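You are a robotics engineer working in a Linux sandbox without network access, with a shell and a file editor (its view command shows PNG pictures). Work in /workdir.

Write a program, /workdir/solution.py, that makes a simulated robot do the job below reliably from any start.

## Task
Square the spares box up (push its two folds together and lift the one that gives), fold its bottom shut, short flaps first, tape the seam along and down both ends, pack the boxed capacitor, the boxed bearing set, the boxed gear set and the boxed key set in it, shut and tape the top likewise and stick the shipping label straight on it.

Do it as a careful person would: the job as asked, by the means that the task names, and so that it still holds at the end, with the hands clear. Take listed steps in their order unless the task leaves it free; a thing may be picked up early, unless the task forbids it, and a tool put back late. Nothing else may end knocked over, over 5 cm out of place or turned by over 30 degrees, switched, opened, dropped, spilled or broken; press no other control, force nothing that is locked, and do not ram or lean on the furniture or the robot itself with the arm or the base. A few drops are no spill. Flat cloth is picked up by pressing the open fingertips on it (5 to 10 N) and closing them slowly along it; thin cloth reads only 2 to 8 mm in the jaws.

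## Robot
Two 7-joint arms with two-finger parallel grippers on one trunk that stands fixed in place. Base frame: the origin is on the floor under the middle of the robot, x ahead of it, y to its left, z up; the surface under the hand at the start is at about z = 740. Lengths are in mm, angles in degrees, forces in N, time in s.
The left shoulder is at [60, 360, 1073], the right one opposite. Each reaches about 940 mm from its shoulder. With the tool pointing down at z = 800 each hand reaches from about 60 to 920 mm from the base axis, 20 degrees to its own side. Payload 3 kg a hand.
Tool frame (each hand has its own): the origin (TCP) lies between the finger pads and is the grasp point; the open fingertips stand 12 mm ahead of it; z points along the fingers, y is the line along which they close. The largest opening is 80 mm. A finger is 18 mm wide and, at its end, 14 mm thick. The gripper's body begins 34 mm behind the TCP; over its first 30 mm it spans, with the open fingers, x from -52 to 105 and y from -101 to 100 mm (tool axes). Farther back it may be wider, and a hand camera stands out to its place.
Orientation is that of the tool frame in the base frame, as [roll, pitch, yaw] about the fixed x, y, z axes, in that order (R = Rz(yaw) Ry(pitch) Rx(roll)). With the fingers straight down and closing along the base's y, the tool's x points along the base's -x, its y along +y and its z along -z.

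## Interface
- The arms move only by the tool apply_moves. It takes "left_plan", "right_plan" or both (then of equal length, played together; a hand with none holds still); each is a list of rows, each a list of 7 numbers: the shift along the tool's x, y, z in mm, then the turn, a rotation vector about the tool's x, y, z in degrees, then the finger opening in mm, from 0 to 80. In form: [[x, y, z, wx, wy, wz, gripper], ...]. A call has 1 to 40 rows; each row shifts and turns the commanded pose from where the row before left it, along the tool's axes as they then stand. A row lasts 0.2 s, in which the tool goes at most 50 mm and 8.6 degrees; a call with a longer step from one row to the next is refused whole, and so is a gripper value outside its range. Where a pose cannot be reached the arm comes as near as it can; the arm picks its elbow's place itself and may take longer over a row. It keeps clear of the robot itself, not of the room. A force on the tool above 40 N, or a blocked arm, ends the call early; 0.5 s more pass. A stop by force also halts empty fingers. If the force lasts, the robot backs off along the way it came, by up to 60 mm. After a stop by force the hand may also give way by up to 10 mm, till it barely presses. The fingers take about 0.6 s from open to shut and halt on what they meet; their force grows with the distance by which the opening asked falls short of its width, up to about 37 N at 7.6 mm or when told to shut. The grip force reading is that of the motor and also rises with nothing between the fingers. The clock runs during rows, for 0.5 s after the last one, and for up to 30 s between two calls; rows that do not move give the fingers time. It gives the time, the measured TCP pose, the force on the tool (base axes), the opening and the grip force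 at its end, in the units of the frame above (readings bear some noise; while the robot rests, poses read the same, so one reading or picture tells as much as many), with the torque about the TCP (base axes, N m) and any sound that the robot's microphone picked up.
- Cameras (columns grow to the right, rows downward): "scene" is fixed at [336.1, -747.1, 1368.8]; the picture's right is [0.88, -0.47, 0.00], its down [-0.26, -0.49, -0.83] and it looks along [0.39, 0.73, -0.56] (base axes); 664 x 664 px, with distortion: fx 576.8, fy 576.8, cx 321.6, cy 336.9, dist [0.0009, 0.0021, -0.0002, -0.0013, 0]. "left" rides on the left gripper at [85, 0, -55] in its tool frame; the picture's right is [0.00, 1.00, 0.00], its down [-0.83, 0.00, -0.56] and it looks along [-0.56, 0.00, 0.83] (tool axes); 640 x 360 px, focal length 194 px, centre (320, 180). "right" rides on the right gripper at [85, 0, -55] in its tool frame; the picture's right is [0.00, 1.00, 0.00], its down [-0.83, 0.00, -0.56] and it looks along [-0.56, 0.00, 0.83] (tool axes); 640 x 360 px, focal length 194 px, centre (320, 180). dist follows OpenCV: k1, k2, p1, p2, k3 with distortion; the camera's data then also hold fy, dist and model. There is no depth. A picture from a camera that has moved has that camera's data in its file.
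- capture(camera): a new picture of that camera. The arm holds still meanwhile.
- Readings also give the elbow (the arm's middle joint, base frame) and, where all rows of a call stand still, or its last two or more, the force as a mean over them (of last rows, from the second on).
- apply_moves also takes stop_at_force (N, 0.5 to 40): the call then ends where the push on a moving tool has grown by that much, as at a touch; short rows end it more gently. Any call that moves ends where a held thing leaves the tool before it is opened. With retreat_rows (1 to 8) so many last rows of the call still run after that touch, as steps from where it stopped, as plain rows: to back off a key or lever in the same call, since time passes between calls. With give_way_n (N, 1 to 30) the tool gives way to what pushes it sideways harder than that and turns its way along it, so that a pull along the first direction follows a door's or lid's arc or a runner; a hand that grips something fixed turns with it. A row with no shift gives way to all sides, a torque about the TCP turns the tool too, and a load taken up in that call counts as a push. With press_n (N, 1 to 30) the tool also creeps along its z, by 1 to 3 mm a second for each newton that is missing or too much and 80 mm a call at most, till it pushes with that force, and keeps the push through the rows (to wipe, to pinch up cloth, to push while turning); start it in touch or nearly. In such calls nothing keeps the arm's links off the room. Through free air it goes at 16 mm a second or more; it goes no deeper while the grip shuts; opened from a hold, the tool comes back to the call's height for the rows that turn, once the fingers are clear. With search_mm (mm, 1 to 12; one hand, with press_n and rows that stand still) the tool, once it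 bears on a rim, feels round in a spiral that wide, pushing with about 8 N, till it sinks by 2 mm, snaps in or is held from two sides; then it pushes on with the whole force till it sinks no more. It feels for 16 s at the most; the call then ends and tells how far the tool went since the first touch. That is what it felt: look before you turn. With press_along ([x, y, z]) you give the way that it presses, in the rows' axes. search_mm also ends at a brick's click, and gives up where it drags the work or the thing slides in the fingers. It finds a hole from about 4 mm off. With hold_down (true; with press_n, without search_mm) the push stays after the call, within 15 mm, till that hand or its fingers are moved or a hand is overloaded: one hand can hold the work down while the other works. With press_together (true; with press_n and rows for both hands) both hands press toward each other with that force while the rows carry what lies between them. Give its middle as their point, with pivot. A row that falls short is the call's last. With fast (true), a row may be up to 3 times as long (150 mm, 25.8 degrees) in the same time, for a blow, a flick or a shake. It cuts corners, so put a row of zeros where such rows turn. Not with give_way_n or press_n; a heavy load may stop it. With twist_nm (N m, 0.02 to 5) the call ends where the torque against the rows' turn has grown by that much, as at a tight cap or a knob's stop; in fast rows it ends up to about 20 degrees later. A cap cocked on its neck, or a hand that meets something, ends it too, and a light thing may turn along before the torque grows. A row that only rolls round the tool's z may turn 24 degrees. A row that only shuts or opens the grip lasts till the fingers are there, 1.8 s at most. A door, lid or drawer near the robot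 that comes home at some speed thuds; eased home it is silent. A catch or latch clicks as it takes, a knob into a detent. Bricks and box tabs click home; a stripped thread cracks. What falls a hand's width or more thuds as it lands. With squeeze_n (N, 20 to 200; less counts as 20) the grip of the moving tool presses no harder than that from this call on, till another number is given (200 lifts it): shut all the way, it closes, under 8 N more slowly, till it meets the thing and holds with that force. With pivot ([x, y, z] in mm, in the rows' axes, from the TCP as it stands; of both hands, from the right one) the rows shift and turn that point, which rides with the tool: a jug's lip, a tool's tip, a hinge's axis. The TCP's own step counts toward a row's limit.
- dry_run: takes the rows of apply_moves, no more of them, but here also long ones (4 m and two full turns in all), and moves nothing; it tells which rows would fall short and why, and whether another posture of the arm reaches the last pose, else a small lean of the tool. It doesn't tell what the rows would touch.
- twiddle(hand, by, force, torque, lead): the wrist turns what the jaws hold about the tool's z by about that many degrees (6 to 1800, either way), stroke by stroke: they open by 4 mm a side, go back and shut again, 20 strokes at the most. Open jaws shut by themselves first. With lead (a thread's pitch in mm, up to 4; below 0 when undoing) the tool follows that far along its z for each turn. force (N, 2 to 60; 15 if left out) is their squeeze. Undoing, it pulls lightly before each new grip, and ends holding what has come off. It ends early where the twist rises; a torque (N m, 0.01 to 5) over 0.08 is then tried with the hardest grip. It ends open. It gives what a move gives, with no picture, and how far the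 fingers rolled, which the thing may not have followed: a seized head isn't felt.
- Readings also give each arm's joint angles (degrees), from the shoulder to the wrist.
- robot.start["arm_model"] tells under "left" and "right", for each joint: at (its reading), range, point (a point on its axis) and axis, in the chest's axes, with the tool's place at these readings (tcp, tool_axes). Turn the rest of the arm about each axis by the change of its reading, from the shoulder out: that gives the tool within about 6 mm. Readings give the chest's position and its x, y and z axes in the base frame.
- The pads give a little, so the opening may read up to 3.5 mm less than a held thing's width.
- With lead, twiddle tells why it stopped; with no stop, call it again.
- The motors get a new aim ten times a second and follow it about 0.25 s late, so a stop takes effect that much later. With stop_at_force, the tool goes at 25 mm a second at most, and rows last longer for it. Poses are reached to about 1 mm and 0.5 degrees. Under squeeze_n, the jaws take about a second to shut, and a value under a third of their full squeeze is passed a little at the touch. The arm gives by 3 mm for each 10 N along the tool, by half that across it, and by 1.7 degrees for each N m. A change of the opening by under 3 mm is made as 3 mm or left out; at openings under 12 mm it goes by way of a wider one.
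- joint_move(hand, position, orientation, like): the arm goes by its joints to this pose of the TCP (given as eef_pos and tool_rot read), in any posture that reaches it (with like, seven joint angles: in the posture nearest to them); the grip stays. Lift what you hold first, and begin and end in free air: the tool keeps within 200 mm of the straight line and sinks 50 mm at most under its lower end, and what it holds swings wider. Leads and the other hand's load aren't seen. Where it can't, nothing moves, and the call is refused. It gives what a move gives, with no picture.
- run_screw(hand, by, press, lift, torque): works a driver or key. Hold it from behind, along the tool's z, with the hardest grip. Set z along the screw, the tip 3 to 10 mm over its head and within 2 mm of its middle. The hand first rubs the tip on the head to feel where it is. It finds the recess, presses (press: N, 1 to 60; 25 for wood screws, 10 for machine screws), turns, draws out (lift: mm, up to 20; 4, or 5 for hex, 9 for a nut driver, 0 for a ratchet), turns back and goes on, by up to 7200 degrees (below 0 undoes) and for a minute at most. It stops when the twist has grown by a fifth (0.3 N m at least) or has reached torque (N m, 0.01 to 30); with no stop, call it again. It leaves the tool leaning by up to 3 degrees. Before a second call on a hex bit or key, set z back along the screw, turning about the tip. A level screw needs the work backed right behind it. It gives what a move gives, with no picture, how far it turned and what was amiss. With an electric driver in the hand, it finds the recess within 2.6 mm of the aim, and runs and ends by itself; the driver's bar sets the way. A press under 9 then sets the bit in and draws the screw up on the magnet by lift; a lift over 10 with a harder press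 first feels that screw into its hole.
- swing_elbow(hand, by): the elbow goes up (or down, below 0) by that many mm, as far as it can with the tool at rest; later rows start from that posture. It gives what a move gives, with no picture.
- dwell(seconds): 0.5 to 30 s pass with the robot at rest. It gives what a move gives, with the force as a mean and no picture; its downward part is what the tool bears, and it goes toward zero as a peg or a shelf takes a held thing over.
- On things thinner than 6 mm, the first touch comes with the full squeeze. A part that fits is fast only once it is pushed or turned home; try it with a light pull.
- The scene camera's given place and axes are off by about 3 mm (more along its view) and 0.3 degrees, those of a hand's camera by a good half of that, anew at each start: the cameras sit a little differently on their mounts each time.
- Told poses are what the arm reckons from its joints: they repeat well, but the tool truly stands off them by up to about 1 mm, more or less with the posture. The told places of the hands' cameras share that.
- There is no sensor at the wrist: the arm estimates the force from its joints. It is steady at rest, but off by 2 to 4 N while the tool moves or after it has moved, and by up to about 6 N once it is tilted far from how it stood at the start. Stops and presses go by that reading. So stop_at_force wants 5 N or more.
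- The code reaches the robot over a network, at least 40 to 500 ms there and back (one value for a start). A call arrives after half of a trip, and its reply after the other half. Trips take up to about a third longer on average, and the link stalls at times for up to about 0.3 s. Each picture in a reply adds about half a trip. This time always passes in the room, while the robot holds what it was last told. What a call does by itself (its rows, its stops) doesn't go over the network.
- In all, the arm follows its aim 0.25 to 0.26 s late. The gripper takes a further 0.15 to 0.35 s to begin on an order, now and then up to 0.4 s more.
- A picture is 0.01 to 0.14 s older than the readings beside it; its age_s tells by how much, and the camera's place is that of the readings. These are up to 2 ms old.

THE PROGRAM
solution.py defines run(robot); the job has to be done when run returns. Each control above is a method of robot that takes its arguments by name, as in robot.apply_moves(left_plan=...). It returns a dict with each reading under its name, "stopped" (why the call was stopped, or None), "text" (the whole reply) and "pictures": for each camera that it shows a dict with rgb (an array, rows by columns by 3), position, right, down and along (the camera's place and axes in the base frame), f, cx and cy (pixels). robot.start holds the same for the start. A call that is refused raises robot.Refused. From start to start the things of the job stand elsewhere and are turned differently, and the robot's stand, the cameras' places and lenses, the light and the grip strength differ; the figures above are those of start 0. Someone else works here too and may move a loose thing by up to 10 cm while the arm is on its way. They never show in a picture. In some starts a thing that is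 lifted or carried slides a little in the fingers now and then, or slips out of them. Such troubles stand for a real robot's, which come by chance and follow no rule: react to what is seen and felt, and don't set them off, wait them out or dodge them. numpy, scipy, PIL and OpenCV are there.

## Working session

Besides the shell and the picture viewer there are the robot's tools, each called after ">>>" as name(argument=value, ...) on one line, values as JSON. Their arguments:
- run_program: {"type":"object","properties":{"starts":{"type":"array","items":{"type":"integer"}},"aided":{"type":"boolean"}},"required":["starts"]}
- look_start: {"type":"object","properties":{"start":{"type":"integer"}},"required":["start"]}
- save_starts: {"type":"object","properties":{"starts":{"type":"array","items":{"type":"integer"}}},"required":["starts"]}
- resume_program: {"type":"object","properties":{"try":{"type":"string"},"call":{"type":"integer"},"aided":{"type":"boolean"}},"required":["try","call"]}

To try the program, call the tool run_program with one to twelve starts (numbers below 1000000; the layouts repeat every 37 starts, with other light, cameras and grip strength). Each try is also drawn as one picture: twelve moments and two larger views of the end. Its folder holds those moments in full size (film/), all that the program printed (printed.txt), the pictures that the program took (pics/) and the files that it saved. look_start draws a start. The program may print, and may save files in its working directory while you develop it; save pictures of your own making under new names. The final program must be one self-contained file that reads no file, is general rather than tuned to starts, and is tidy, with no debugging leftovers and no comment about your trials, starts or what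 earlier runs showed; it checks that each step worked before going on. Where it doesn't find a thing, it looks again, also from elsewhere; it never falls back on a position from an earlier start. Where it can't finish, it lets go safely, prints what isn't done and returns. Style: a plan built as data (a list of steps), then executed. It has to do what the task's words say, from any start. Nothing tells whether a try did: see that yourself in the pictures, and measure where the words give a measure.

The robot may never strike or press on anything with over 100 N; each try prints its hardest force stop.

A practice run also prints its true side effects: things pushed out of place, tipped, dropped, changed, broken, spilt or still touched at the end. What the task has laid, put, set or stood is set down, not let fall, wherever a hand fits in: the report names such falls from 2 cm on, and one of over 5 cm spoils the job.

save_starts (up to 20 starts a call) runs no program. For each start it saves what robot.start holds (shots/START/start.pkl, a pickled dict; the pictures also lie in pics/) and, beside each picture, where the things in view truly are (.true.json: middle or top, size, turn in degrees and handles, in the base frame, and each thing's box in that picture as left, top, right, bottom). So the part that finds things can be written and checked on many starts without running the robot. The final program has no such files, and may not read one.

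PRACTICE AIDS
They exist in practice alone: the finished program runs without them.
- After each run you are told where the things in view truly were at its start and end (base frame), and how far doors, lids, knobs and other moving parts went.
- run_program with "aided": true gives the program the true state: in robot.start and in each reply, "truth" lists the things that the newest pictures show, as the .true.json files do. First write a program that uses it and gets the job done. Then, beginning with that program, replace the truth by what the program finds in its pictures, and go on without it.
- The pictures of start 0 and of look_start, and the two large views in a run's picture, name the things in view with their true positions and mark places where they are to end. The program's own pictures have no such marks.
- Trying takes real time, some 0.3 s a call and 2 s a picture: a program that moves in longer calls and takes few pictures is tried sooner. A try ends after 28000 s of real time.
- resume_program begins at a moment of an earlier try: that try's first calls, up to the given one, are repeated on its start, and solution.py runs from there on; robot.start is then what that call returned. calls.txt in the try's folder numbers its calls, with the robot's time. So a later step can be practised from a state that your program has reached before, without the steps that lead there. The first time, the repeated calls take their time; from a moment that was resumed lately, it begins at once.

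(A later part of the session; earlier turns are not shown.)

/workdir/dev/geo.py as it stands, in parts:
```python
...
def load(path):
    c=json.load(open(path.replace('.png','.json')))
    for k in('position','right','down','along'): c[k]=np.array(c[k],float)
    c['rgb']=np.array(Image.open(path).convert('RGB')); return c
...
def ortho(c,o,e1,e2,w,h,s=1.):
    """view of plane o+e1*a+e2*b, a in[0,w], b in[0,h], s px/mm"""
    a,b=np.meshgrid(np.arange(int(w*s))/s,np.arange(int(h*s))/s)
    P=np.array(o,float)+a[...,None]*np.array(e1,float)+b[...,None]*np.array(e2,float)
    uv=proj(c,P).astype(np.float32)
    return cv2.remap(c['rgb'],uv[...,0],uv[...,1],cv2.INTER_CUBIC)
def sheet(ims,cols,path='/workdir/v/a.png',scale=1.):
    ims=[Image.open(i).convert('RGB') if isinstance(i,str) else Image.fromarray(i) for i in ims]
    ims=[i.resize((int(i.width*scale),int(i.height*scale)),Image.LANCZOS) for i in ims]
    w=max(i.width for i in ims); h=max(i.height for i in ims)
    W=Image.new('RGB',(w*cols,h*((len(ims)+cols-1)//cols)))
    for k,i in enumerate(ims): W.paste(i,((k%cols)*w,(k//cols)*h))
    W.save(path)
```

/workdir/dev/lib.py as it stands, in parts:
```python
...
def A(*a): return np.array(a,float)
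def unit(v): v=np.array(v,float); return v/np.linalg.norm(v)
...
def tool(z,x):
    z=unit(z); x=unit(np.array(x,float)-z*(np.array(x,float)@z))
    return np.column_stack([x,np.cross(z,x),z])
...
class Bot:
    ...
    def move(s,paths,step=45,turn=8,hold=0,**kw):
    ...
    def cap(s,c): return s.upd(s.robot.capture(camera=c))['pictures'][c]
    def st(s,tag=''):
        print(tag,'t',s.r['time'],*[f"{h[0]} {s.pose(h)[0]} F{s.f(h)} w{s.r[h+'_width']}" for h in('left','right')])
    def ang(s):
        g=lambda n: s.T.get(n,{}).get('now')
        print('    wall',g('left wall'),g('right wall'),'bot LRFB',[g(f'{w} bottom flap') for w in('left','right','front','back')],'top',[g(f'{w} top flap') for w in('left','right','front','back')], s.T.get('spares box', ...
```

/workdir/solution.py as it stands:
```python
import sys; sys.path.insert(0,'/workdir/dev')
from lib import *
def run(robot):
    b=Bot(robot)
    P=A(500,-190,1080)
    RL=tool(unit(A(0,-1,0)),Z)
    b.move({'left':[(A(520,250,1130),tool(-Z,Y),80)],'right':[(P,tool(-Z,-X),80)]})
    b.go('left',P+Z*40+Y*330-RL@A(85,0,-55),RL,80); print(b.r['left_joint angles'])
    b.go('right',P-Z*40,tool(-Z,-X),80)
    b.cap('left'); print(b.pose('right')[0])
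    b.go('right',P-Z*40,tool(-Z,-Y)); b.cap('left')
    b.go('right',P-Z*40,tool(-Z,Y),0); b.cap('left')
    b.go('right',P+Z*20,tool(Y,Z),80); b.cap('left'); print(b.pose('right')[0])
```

```bash
cd /workdir; cat dev/lib.py; cat dev/geo.py; cat dev/kin.py; ls runs; ls runs/014_start4/pics | tail
```

```text
import numpy as np, os, sys, time, pickle
from scipy.spatial.transform import Rotation as Rot
X,Y,Z=np.eye(3)
def A(*a): return np.array(a,float)
def unit(v): v=np.array(v,float); return v/np.linalg.norm(v)
def rot(axis,deg): return Rot.from_rotvec(unit(axis)*deg,degrees=True).as_matrix()
def tool(z,x):
    z=unit(z); x=unit(np.array(x,float)-z*(np.array(x,float)@z))
    return np.column_stack([x,np.cross(z,x),z])
CT=Rot.from_matrix(np.array([[0,1,0],[-.8275,0,-.5615],[-.5615,0,.8275]]).T).as_matrix()
def campose(target,along,dist,right):
    along=unit(along); right=unit(np.array(right,float)-along*(np.array(right,float)@along))
    R=np.column_stack([right,np.cross(along,right),along])@CT.T
    return np.array(target,float)-along*dist-R@A(85,0,-55),R
np.set_printoptions(precision=1,suppress=True,linewidth=200)
class Bot:
    def __init__(s,robot):
        s.robot=robot; s.r=robot.start; s.T={}
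        s.g={h:min(80.,max(0.,float(s.r[h+'_width']))) if h+'_width' in s.r else 80. for h in('left','right')}
        s.upd(robot.start)
        if 'left_eef_pos' not in s.r: s.upd(robot.dwell(seconds=.5))
        s.cmd={h:s.pose(h) for h in s.g}
        for h in s.g:
            s.g[h]=float(np.clip(s.r[h+'_width'],0,80)) if s.r[h+'_gripper_force']<5 else 0.
    def upd(s,r):
        if 'left_eef_pos' in r: s.r=r
        for t in r.get('truth',[]): s.T[t['name'].replace('spares box ','')]=t
        return r
    def pose(s,h): return np.array(s.r[h+'_eef_pos'],float), Rot.from_euler('xyz',s.r[h+'_tool_rot'],degrees=True).as_matrix()
    def f(s,h): return np.array(s.r[h+'_ft_force'],float)
    def plan(s,paths,step=45,turn=8):
        """paths: {hand:[(p,R,g),...]} equal lengths"""
        cur={h:s.cmd[h] for h in paths}; out={h:[] for h in paths}
        for k in range(len(next(iter(paths.values())))):
            n=1
            for h in paths:
                p,R=cur[h]; p2,R2=paths[h][k][:2]
                n=max(n,int(np.ceil(max(np.linalg.norm(p2-p)/step,Rot.from_matrix(R.T@R2).magnitude()*180/np.pi/turn))))
            for h in paths:
                p,R=cur[h]; w=paths[h][k]; p2,R2=w[:2]
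                if len(w)>2 and w[2] is not None: s.g[h]=float(w[2])
                rv=Rot.from_matrix(R.T@R2).as_rotvec(degrees=True)
                for i in range(n):
                    out[h].append([*map(float,R.T@(p2-p)/n),*map(float,rv/n),s.g[h]]); R=R@Rot.from_rotvec(rv/n,degrees=True).as_matrix()
                cur[h]=(p2,R2)
        return out
    def move(s,paths,step=45,turn=8,hold=0,**kw):
        out=s.plan(paths,step,turn)
        for h in out: out[h]+=[[0,0,0,0,0,0,s.g[h]]]*hold
        n=len(next(iter(out.values())))
        for i in range(0,n,40):
            r=s.upd(s.robot.apply_moves(**{h+'_plan':out[h][i:i+40] for h in out},**kw))
            if r['stopped']: break
        for h in paths: s.cmd[h]=(np.array(paths[h][-1][0],float),paths[h][-1][1])
        if r['stopped'] or 'out of reach' in r['text'] or any(k in kw for k in('press_n','give_way_n')):
            for h in paths: s.cmd[h]=s.pose(h)
        for h in paths:
            p,R=s.pose(h); p2,R2=paths[h][-1][:2]
            e=np.linalg.norm(p-p2); a=Rot.from_matrix(R.T@R2).magnitude()*180/np.pi
            if (e>15 or a>4) and not kw: print('  OFF',h,p-p2,round(a,1),s.r[h+'_joint angles'])
        s.extra(r)
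        return r
    def extra(s,r):
        for l in r['text'].split('\n'):
            if not l.startswith(('time','left_','right_','chest','left joints','right joints','hardest','stops so far')): print('  >>',l[:250])
    def go(s,h,p,R=None,g=None,**kw):
        return s.move({h:[(np.array(p,float),s.cmd[h][1] if R is None else R,g)]},**kw)
    def grip(s,h,g,**kw):
        s.g[h]=float(g); r=s.upd(s.robot.apply_moves(**{h+'_plan':[[0,0,0,0,0,0,float(g)]]*2},**kw)); s.extra(r); return r
    def jm(s,h,p,R,like=None):
        kw={} if like is None else {'like':like}
        r=s.upd(s.robot.joint_move(hand=h,position=list(map(float,p)),orientation=list(map(float,Rot.from_matrix(R).as_euler('xyz',degrees=True))),**kw)); s.extra(r); s.cmd[h]=s.pose(h); return r
    def cap(s,c): return s.upd(s.robot.capture(camera=c))['pictures'][c]
    def st(s,tag=''):
        print(tag,'t',s.r['time'],*[f"{h[0]} {s.pose(h)[0]} F{s.f(h)} w{s.r[h+'_width']}" for h in('left','right')])
    def ang(s):
        g=lambda n: s.T.get(n,{}).get('now')
        print('    wall',g('left wall'),g('right wall'),'bot LRFB',[g(f'{w} bottom flap') for w in('left','right','front','back')],'top',[g(f'{w} top flap') for w in('left','right','front','back')], s.T.get('spares box',{}).get('centre'), s.T.get('spares box',{}).get('yaw'), s.T.get('spares box',{}).get('tilt'))
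import numpy as np, json, cv2
from PIL import Image
np.set_printoptions(precision=1,suppress=True,linewidth=200)
def load(path):
    c=json.load(open(path.replace('.png','.json')))
    for k in('position','right','down','along'): c[k]=np.array(c[k],float)
    c['rgb']=np.array(Image.open(path).convert('RGB')); return c
def ray(c,u,v): return c['along']+c['right']*(u-c['cx'])/c['f']+c['down']*(v-c['cy'])/c.get('fy',c['f'])
def onz(c,u,v,z): d=ray(c,u,v); return c['position']+d*(z-c['position'][2])/d[2]
def proj(c,P):
    d=np.array(P,float)-c['position']; w=d@c['along']
    return np.stack([c['cx']+c['f']*(d@c['right'])/w,c['cy']+c.get('fy',c['f'])*(d@c['down'])/w],-1)
def tri(obs):
    M=np.zeros((3,3));b=np.zeros(3)
    for c,u,v in obs:
        d=ray(c,u,v); d/=np.linalg.norm(d); Q=np.eye(3)-np.outer(d,d); M+=Q; b+=Q@c['position']
    return np.linalg.solve(M,b)
def ortho(c,o,e1,e2,w,h,s=1.):
    """view of plane o+e1*a+e2*b, a in[0,w], b in[0,h], s px/mm"""
    a,b=np.meshgrid(np.arange(int(w*s))/s,np.arange(int(h*s))/s)
    P=np.array(o,float)+a[...,None]*np.array(e1,float)+b[...,None]*np.array(e2,float)
    uv=proj(c,P).astype(np.float32)
    return cv2.remap(c['rgb'],uv[...,0],uv[...,1],cv2.INTER_CUBIC)
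def sheet(ims,cols,path='/workdir/v/a.png',scale=1.):
    ims=[Image.open(i).convert('RGB') if isinstance(i,str) else Image.fromarray(i) for i in ims]
    ims=[i.resize((int(i.width*scale),int(i.height*scale)),Image.LANCZOS) for i in ims]
    w=max(i.width for i in ims); h=max(i.height for i in ims)
    W=Image.new('RGB',(w*cols,h*((len(ims)+cols-1)//cols)))
    for k,i in enumerate(ims): W.paste(i,((k%cols)*w,(k//cols)*h))
    W.save(path)
import numpy as np, pickle
from scipy.spatial.transform import Rotation as Rot
S=pickle.load(open('/workdir/shots/0/start.pkl','rb')); M=S['arm_model']; CH=np.array([0,0,1073.])
def rod(a,t):
    K=np.array([[0,-a[2],a[1]],[a[2],0,-a[0]],[-a[1],a[0],0]]); return np.eye(3)+np.sin(t)*K+(1-np.cos(t))*K@K
class Arm:
    def __init__(s,h):
        m=M[h]; s.q0=np.array(m['at']); s.lim=np.array(m['range']); s.P=np.array(m['point'])+CH; s.a=np.array(m['axis']); s.a/=np.linalg.norm(s.a,axis=1)[:,None]
        s.tcp=np.array(m['tcp'])+CH; s.R0=Rot.from_matrix(np.array(m['tool_axes']).T).as_matrix()
    def fk(s,q):
        R=np.eye(3); t=np.zeros(3); P=[];Ax=[]
        for i in range(7):
            P.append(R@s.P[i]+t); Ax.append(R@s.a[i]); Ri=rod(s.a[i],np.radians(q[i]-s.q0[i]))
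            t=R@(s.P[i]-Ri@s.P[i])+t; R=R@Ri
        return R@s.tcp+t,R@s.R0,np.array(P),np.array(Ax)
    def ik(s,p,R,q,it=60,null=.3):
        q=np.array(q,float); mid=s.lim.mean(1); half=(s.lim[:,1]-s.lim[:,0])/2
        for k in range(it):
            pc,Rc,P,Ax=s.fk(q)
            e=np.r_[(p-pc)/300,Rot.from_matrix(R@Rc.T).as_rotvec()]
            J=np.vstack([np.cross(Ax,pc-P).T/300,Ax.T])
            Ji=J.T@np.linalg.inv(J@J.T+1e-4*np.eye(6))
            x=(q-mid)/half; g=-(x**7)*null*(k<it-8)
            dq=Ji@e+(np.eye(7)-Ji@J)@g
            dq*=min(1,.3/(np.abs(dq).max()+1e-9))
            q=np.clip(q+np.degrees(dq),s.lim[:,0],s.lim[:,1])
            if np.abs(dq).max()<2e-4: break
        pc,Rc,_,_=s.fk(q)
        return q,np.linalg.norm(p-pc)+Rot.from_matrix(R@Rc.T).magnitude()*300
    def margin(s,q): return np.minimum(q-s.lim[:,0],s.lim[:,1]-q).min()
    def follow(s,poses,q=None,it=12):
        q=s.q0 if q is None else q; out=[]
        for p,R in poses:
            p0,R0,_,_=s.fk(q); rv=Rot.from_matrix(R0.T@R).as_rotvec()
            n=int(max(np.linalg.norm(p-p0)/40,np.linalg.norm(rv)/.14))+1; worst=0; mg=999
            for i in range(1,n+1):
                q,e=s.ik(p0+(p-p0)*i/n,R0@Rot.from_rotvec(rv*i/n).as_matrix(),q,it); worst=max(worst,e); mg=min(mg,s.margin(q))
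            out.append((q.copy(),worst,mg))
        return out
ARM={h:Arm(h) for h in('left','right')}
003_start13
004_start13
005_start4
006_start4
007_start4
008_start4
009_start4
010_start4
011_start4
012_start4
013_start4
014_start4
082_right.json
082_right.png
087_left.json
087_left.png
090_left.json
090_left.png
092_left.json
092_left.png
095_left.json
095_left.png
```

```bash
cd /workdir; cat runs/011_start4/solution.py; echo -----------; cat runs/012_start4/solution.py; echo -----------; cat runs/013_start4/solution.py; cat runs/013_start4/calls.txt | cut -c1-150
```

```text
import sys; sys.path.insert(0,'/workdir/dev')
from lib import *
def run(robot):
    b=Bot(robot)
    t=b.T['spares box']; a=np.radians(t['yaw']); u=A(np.cos(a),np.sin(a),0); c=A(*t['centre'][:2],740); v=np.cross(Z,u)
    PA=c-u*110; PB=c+u*110; PC=PB+u*150
    def fin(side,al,corner,back=3):
        d=u*side
        zz=-Z*np.cos(np.radians(al))-d*np.sin(np.radians(al)); R=tool(zz,d)
        inn=unit(-d-zz*(-d@zz))
        return corner+zz*(back-12)-inn*9,R,0
    def rep(tag): b.st(tag); b.cap('right'); b.ang()
    def state(th,w,push):
        T=np.radians(th); L=np.sqrt(220**2+150**2+66000*np.cos(T)); gam=np.arcsin(220*np.sin(T)/L)
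        ps=np.interp(w,[0,1,2],[0,gam,T])
        B=PB+Z*(3.5+2*min(w,2-w))
        C=B+150*(u*np.cos(ps)+Z*np.sin(ps)); Aa=B+220*(-u*np.cos(T-ps)+Z*np.sin(T-ps))
        e=unit(C-Aa); out=3.5*min(1.41,1/max(.1,np.cos(T/2)))*np.sin(T/2)*1.4
        al=np.clip((th-60)*.5,0,36)
        return fin(-1,al,Aa+e*(push-out)+Z*1),fin(1,np.clip((th-90)*.3,0,10),C-e*(push-out)+Z*1)
    def seq(S,**k):
        P=[state(*s) for s in S]; b.move({'left':[p[0] for p in P],'right':[p[1] for p in P]},hold=2,**k)
    b.move({'left':[fin(-1,0,PA-u*8+Z*z) for z in (120,4.5)],'right':[fin(1,0,PC+u*8+Z*z) for z in(120,4.5)]},hold=2)
    seq([(0,0,7)],step=3)
    seq([(th,0,8) for th in range(2,17,2)],step=6)
    seq([(th,min(1,(th-16)/30),np.interp(th,[16,50],[8,3])) for th in range(18,131,4)],step=12); rep(130)
    robot.dwell(seconds=5)
    seq([(th,np.interp(th,[40,90],[2,1]),3) for th in range(126,39,-4)],step=15); rep(42)
    seq([(th,2,0) for th in range(38,13,-4)],step=15); rep(14)
    b.move({h:[(b.cmd[h][0]+u*s*20,b.cmd[h][1]),(b.cmd[h][0]+u*s*20+Z*200,b.cmd[h][1])] for h,s in(('left',-1),('right',1))}); rep('free')
    b.cap('left'); b.ang()
    f=b.T['back bottom flap']; print(f)
    d=-v; edge=A(*f['pivot'])+d*77
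    e=np.radians(42); zz=-d*np.cos(e)-Z*np.sin(e); R=tool(zz,u)
    p=edge+zz*3
    b.move({'left':[(b.cmd['left'][0]+Y*150,tool(-Z,-X))],'right':[(p-zz*60+Z*80,R,30)]})
    b.move({'right':[(p-zz*60,R,30),(p-zz*25,R,30),(p,R,30)]},step=20); rep('at')
    b.grip('right',0); rep('gripped')
    R2=tool(-Z,u); p2=A(600,-20,740+254-15+25)
    b.move({'right':[(p+Z*60,R),((p+p2)/2+Z*70,tool(zz-Z,u)),(p2,R2)]},step=20,turn=4); rep('hang'); b.cap('scene'); b.cap('left'); b.ang()
-----------
import sys; sys.path.insert(0,'/workdir/dev')
from lib import *
def run(robot):
    b=Bot(robot)
    def rep(tag,c='right'): b.st(tag); b.cap(c); b.ang()
    a=np.radians(-87); u=A(np.cos(a),np.sin(a),0); d=-np.cross(Z,u)
    edge=A(491,-76,862)+d*77-u*92
    e=np.radians(14); zz=-d*np.cos(e)-Z*np.sin(e); R=tool(zz,-u)
    p=edge+zz*6
    b.move({'right':[(b.cmd['right'][0]-Y*50,tool(-Z,-Y))],'left':[(p-zz*50+Z*80,R,30)]}); print(b.r['left_joint angles'])
    b.move({'left':[(p-zz*50,R,30),(p-zz*25,R,30),(p,R,30)]},step=15); rep('at'); print(b.r['left_joint angles'])
    b.grip('left',0); rep('gripped')
    R2=tool(-Z,Y); p2=A(620,60,740+254.6-6+8)
    b.move({'left':[(p+Z*60,R),((p+p2)/2+Z*70,tool(zz-Z,-u)),(p2,R2)]},step=20,turn=5); rep('hang')
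    print(b.T['front bottom flap'],b.T['back bottom flap'])
    def front(th): 
        T=np.radians(th); return p2+A(-150*np.sin(T)-3.5,150*np.cos(T)-184,0)
    RR=tool(-Z,-Y)
    th0=b.T['left wall']['now']
    b.move({'right':[(front(th0)+Z*50,RR,40)]}); b.move({'right':[(front(th0)-Z*3,RR,40)]},step=12); rep('at2'); b.grip('right',0); rep('g2')
    cur=th0
    for mx in (90,145,160,170):
        b.move({'right':[(front(th)-Z*3,RR) for th in np.linspace(cur,mx,10)[1:]]},step=15,hold=3); rep(mx)
        back=mx*.55
        b.move({'right':[(front(th)-Z*3,RR) for th in np.linspace(mx,back,10)[1:]]},step=15,hold=2)
        b.grip('right',80); robot.dwell(seconds=2); rep('rest'); cur=b.T['left wall']['now']
        b.go('right',front(cur)-Z*3,RR); b.grip('right',0)
-----------
import sys; sys.path.insert(0,'/workdir/dev')
from lib import *
def run(robot):
    b=Bot(robot)
    def rep(tag,c='right'): b.st(tag); b.cap(c); b.ang()
    b.move({h:[(b.cmd[h][0]-Z*2,b.cmd[h][1]),(b.cmd[h][0]-Z*2,b.cmd[h][1],30)] for h in b.cmd},hold=4)
    b.move({h:[(b.cmd[h][0]+Z*70,b.cmd[h][1])] for h in b.cmd}); rep('free')
    P=A(500,-170,1130)
    pl,RL=campose(P+Z*30,-Y,330,-X)
    pl,RL=campose(P+Z*30,-Y,300,X)
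    b.move({'right':[(P,tool(-Z,-X),80)],'left':[(A(520,250,1130),tool(-Z,Y))]})
    RL=tool(unit(A(0,-.83,-.56)),Z)
    b.go('left',P+Z*30+Y*300-RL@A(85,0,-55),RL,80); print(b.r['left_joint angles'])
    b.cap('left'); print(b.pose('right'))
    b.go('right',P,tool(-Z,-Y)); b.cap('left')
    b.go('right',P,tool(-Z,Y),0); b.cap('left')
    b.go('right',P,tool(Y,-X),80); b.cap('left'); print(b.pose('right'))
1 4.0 s apply_moves
2 6.3 s apply_moves
3 10.7 s apply_moves
4 18.1 s apply_moves
5 18.4 s capture
6 24.2 s dwell
7 29.8 s apply_moves
8 30.0 s capture
9 32.7 s apply_moves
10 32.9 s capture
11 35.0 s apply_moves
12 35.3 s capture
13 35.6 s capture
14 38.6 s apply_moves
15 41.4 s apply_moves
16 41.7 s capture
17 43.5 s apply_moves
18 43.8 s capture
19 48.5 s apply_moves
20 48.7 s capture
21 51.0 s apply_moves
22 52.8 s apply_moves
23 53.0 s capture
24 54.9 s apply_moves
25 55.1 s capture
26 58.4 s apply_moves
27 58.7 s capture
28 61.0 s apply_moves
29 62.9 s apply_moves
30 65.7 s dwell
31 65.9 s capture
32 67.0 s apply_moves
33 68.8 s apply_moves
34 73.7 s apply_moves
35 74.0 s capture
36 78.9 s apply_moves
37 80.7 s apply_moves
38 83.5 s dwell
39 83.7 s capture
40 84.8 s apply_moves
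41 86.8 s apply_moves
42 91.7 s apply_moves
43 92.0 s capture
44 96.8 s apply_moves
45 98.8 s apply_moves
46 101.5 s dwell
47 101.8 s capture
48 102.8 s apply_moves
49 104.6 s apply_moves
50 109.6 s apply_moves
51 109.8 s capture
52 114.7 s apply_moves
53 116.9 s apply_moves
54 119.7 s dwell
55 119.9 s capture
56 121.0 s apply_moves
57 123.1 s apply_moves
58 125.5 s apply_moves
59 126.6 s apply_moves
60 126.9 s capture
61 130.2 s apply_moves
62 135.5 s apply_moves
63 135.8 s capture
64 139.1 s apply_moves
65 139.3 s capture
66 144.9 s apply_moves
67 145.1 s capture
68 149.0 s apply_moves
69 149.3 s capture
```

```bash
cd /workdir; python3 -c "
import sys; sys.path.insert(0,'dev')
from geo import *
sheet(['runs/014_start4/pics/%s_left.png'%n for n in('087','090','092','095')],2,scale=1.4)
"; cat shots/13/pics/000_scene.true.json | head -c 6000
```

```text
{"time_s": 0.0, "things": [{"name": "spares box", "centre": [525.0, -120.0, 742.0], "size": [220.0, 101.0, 4.0], "yaw": -90.0, "tilt": 0, "foot_top_z": [740.0, 743.0]}, {"name": "boxed capacitor", "centre": [696.0, 230.0, 767.0], "size": [62.0, 42.0, 30.0], "yaw": 147.0, "tilt": 0, "foot_top_z": [752.0, 782.0]}, {"name": "spares box inside", "top": [480.0, -120.0, 818.0], "size": [208.0, 138.0], "yaw": -90.0}, {"name": "boxed bearing set", "centre": [610.0, 286.0, 766.0], "size": [52.0, 40.0, 28.0], "yaw": 152.0, "tilt": 0, "foot_top_z": [752.0, 780.0], "box": [245, 251, 263, 270]}, {"name": "boxed gear set", "centre": [641.0, 141.0, 769.0], "size": [66.0, 48.0, 34.0], "yaw": 142.0, "tilt": 0, "foot_top_z": [752.0, 786.0], "box": [280, 289, 299, 307]}, {"name": "boxed key set", "centre": [551.0, 188.0, 765.0], "size": [58.0, 36.0, 26.0], "yaw": 159.0, "tilt": 0, "foot_top_z": [752.0, 778.0], "box": [233, 281, 263, 304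]}, {"name": "shipping label", "centre": [749.0, -345.0, 815.0], "size": [76.0, 114.0, 0.0], "yaw": -90.0, "tilt": 0, "foot_top_z": [814.0, 816.0], "box": [457, 408, 555, 477]}, {"name": "spares box back wall", "centre": [525.0, -270.0, 751.0], "moves": "turns", "axis": [-1.0, 0.0, 0.0], "pivot": [525.0, -380.0, 749.0], "now": 178.0, "shut_open": [90.0, 0.0], "box": [279, 417, 411, 564]}, {"name": "spares box right wall", "centre": [525.0, -305.0, 744.0], "moves": "turns", "axis": [-1.0, 0.0, 0.0], "pivot": [525.0, -230.0, 743.0], "now": 2.0, "shut_open": [90.0, 0.0], "box": [345, 535, 407, 564]}, {"name": "spares box back top flap", "centre": [614.0, -270.0, 751.0], "handles": [[644.0, -270.0, 751.0]], "moves": "turns", "axis": [0.0, 1.0, 0.0], "pivot": [576.0, -270.0, 751.0], "now": 0.0, "shut_open": [90.0, 0.0], "box": [339, 403, 455, 530]}, {"name": "spares box right top flap", "centre": [610.0, -305.0, 744.0], "handles": [[640.0, -305.0, 744.0]], "moves": "turns", "axis": [0.0, -1.0, 0.03], "pivot": [572.0, -305.0, 744.0], "now": -0.0, "shut_open": [90.0, 0.0], "box": [410, 511, 452, 531]}, {"name": "spares box back bottom flap", "centre": [436.0, -270.0, 751.0], "handles": [[407.0, -305.0, 751.0]], "moves": "turns", "axis": [0.0, -1.0, 0.0], "pivot": [474.0, -270.0, 751.0], "now": 0.0, "shut_open": [90.0, 0.0], "box": [234, 440, 342, 587]}, {"name": "spares box right bottom flap", "centre": [440.0, -305.0, 744.0], "handles": [[410.0, -281.0, 744.0]], "moves": "turns", "axis": [0.0, 1.0, -0.03], "pivot": [478.0, -305.0, 744.0], "now": -0.0, "shut_open": [90.0, 0.0], "box": [292, 562, 341, 586]}, {"name": "red tape gun", "centre": [536.0, -489.0, 769.0], "size": [307.0, 125.0, 58.0], "yaw": 0.0, "tilt": 0, "foot_top_z": [740.0, 798.0], "handles": [[442.0, -507.0, 769.0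]], "box": [319, 543, 569, 683]}, {"name": "label feeder", "centre": [775.0, -345.0, 777.0], "size": [120.0, 118.0, 75.0], "yaw": -90.0, "tilt": 0, "foot_top_z": [740.0, 815.0], "box": [459, 394, 579, 507]}, {"name": "spares box front top flap", "centre": [614.0, -120.0, 742.0], "handles": [[644.0, -120.0, 742.0]], "moves": "turns", "axis": [0.0, -1.0, 0.0], "pivot": [576.0, -120.0, 742.0], "now": 0.0, "shut_open": [90.0, 0.0], "box": [337, 349, 376, 418]}]}
```

View /workdir/v/a.png

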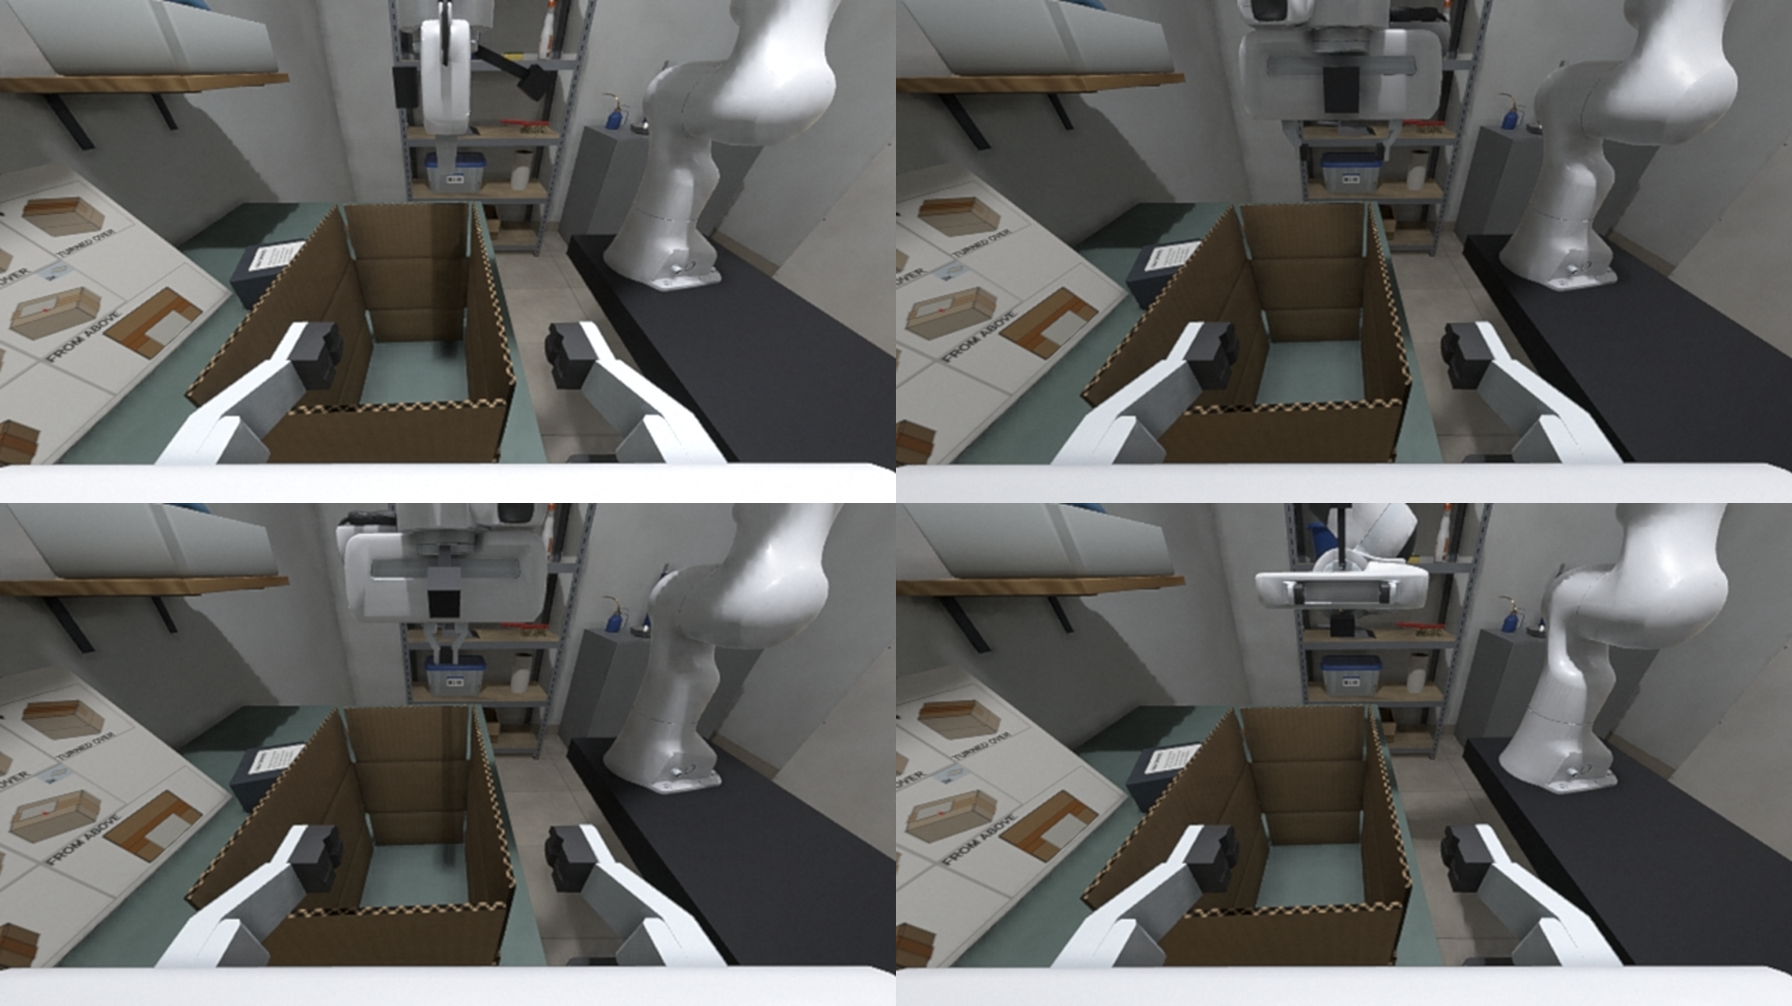

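```bash
cd /workdir; python3 -c "
import sys; sys.path.insert(0,'dev')
from geo import *
ims=[]
for n,zc in(('087',1040.6),('090',1040.6),('092',1040.6)):
    c=load('runs/014_start4/pics/%s_left.png'%n)
    im=ortho(c,[500+150,-190,zc+180],[-1,0,0],[0,0,-1],300,220,2.0).copy()
    for k in range(0,301,20): cv2.line(im,(k*2+20,0),(k*2+20,440),(255,0,0) if k==140 else (0,255,255),1)
    for k in range(0,221,20): cv2.line(im,(0,k*2),(600,k*2),(255,0,0) if k==180 else (0,255,255),1)
    ims.append(im)
sheet(ims,3)
"
```

```text
(no output)
```

View /workdir/v/a.png

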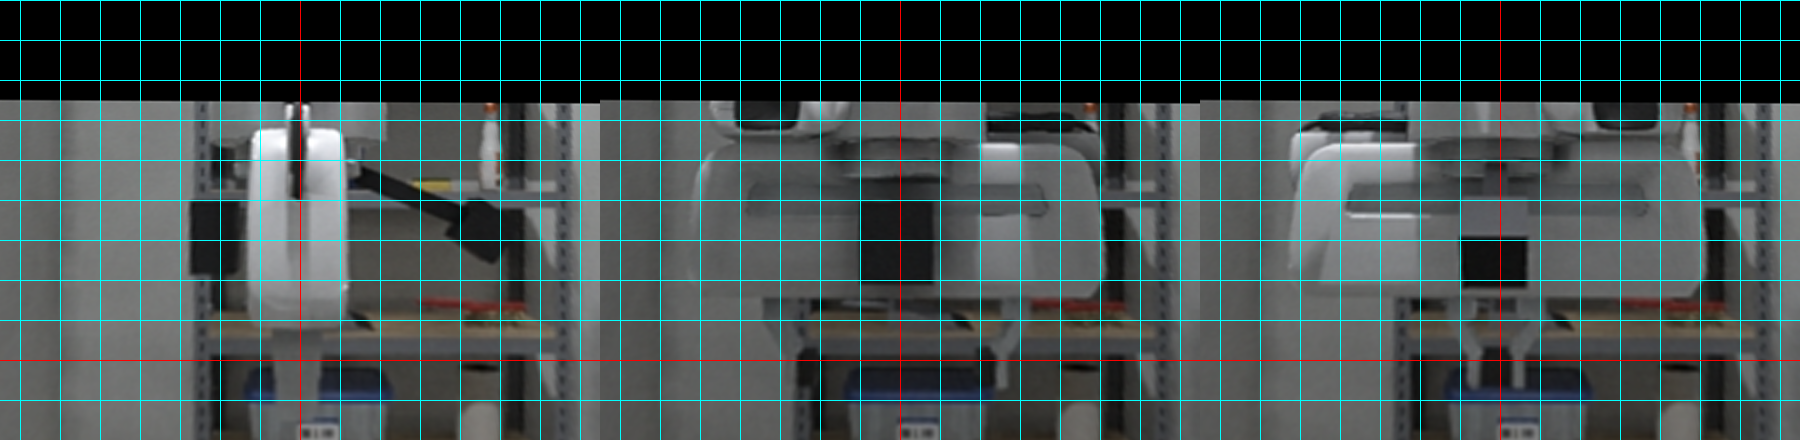

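```bash
cd /workdir
cat > solution.py <<'E'
import sys; sys.path.insert(0,'/workdir/dev')
from lib import *
def run(robot):
    b=Bot(robot)
    def rep(tag,c='left'): b.st(tag); b.cap(c); b.ang()
    b.move({'left':[(A(545,200,1100),tool(-Z,Y),80)]})
    b.cap('left'); b.ang()
    print(b.T['right bottom flap'])
    f=b.T['right bottom flap']; H=A(*f['pivot']); a=np.radians(b.T['spares box']['yaw']); u=A(np.cos(a),np.sin(a),0); v=np.cross(Z,u)
    zz=unit(-u-Z); R=tool(zz,-v)
    def tip(s,h): return H-u*s+Z*h-zz*12,R,0
    def arc(a0,a1,r=42): return [tip(r*np.sin(np.radians(t))-10*np.cos(np.radians(t)),r*np.cos(np.radians(t))+10*np.sin(np.radians(t))) for t in np.linspace(a0,a1,int(abs(a1-a0)/10)+2)]
    b.move({'right':[(b.cmd['right'][0]+Z*30+u*80,tool(-Z,-v),0),tip(-60,110),tip(-25,45)]}); print(b.r['right_joint angles']); rep('at')
    for mx in (60,90,120,140):
        b.move({'right':arc(-10,mx)},step=10,hold=2); rep(mx)
        b.move({'right':arc(mx,-10)},step=20,hold=2); rep('back')
    robot.dwell(seconds=10); rep('later'); b.cap('scene')
E
```

```text
(no output)
```

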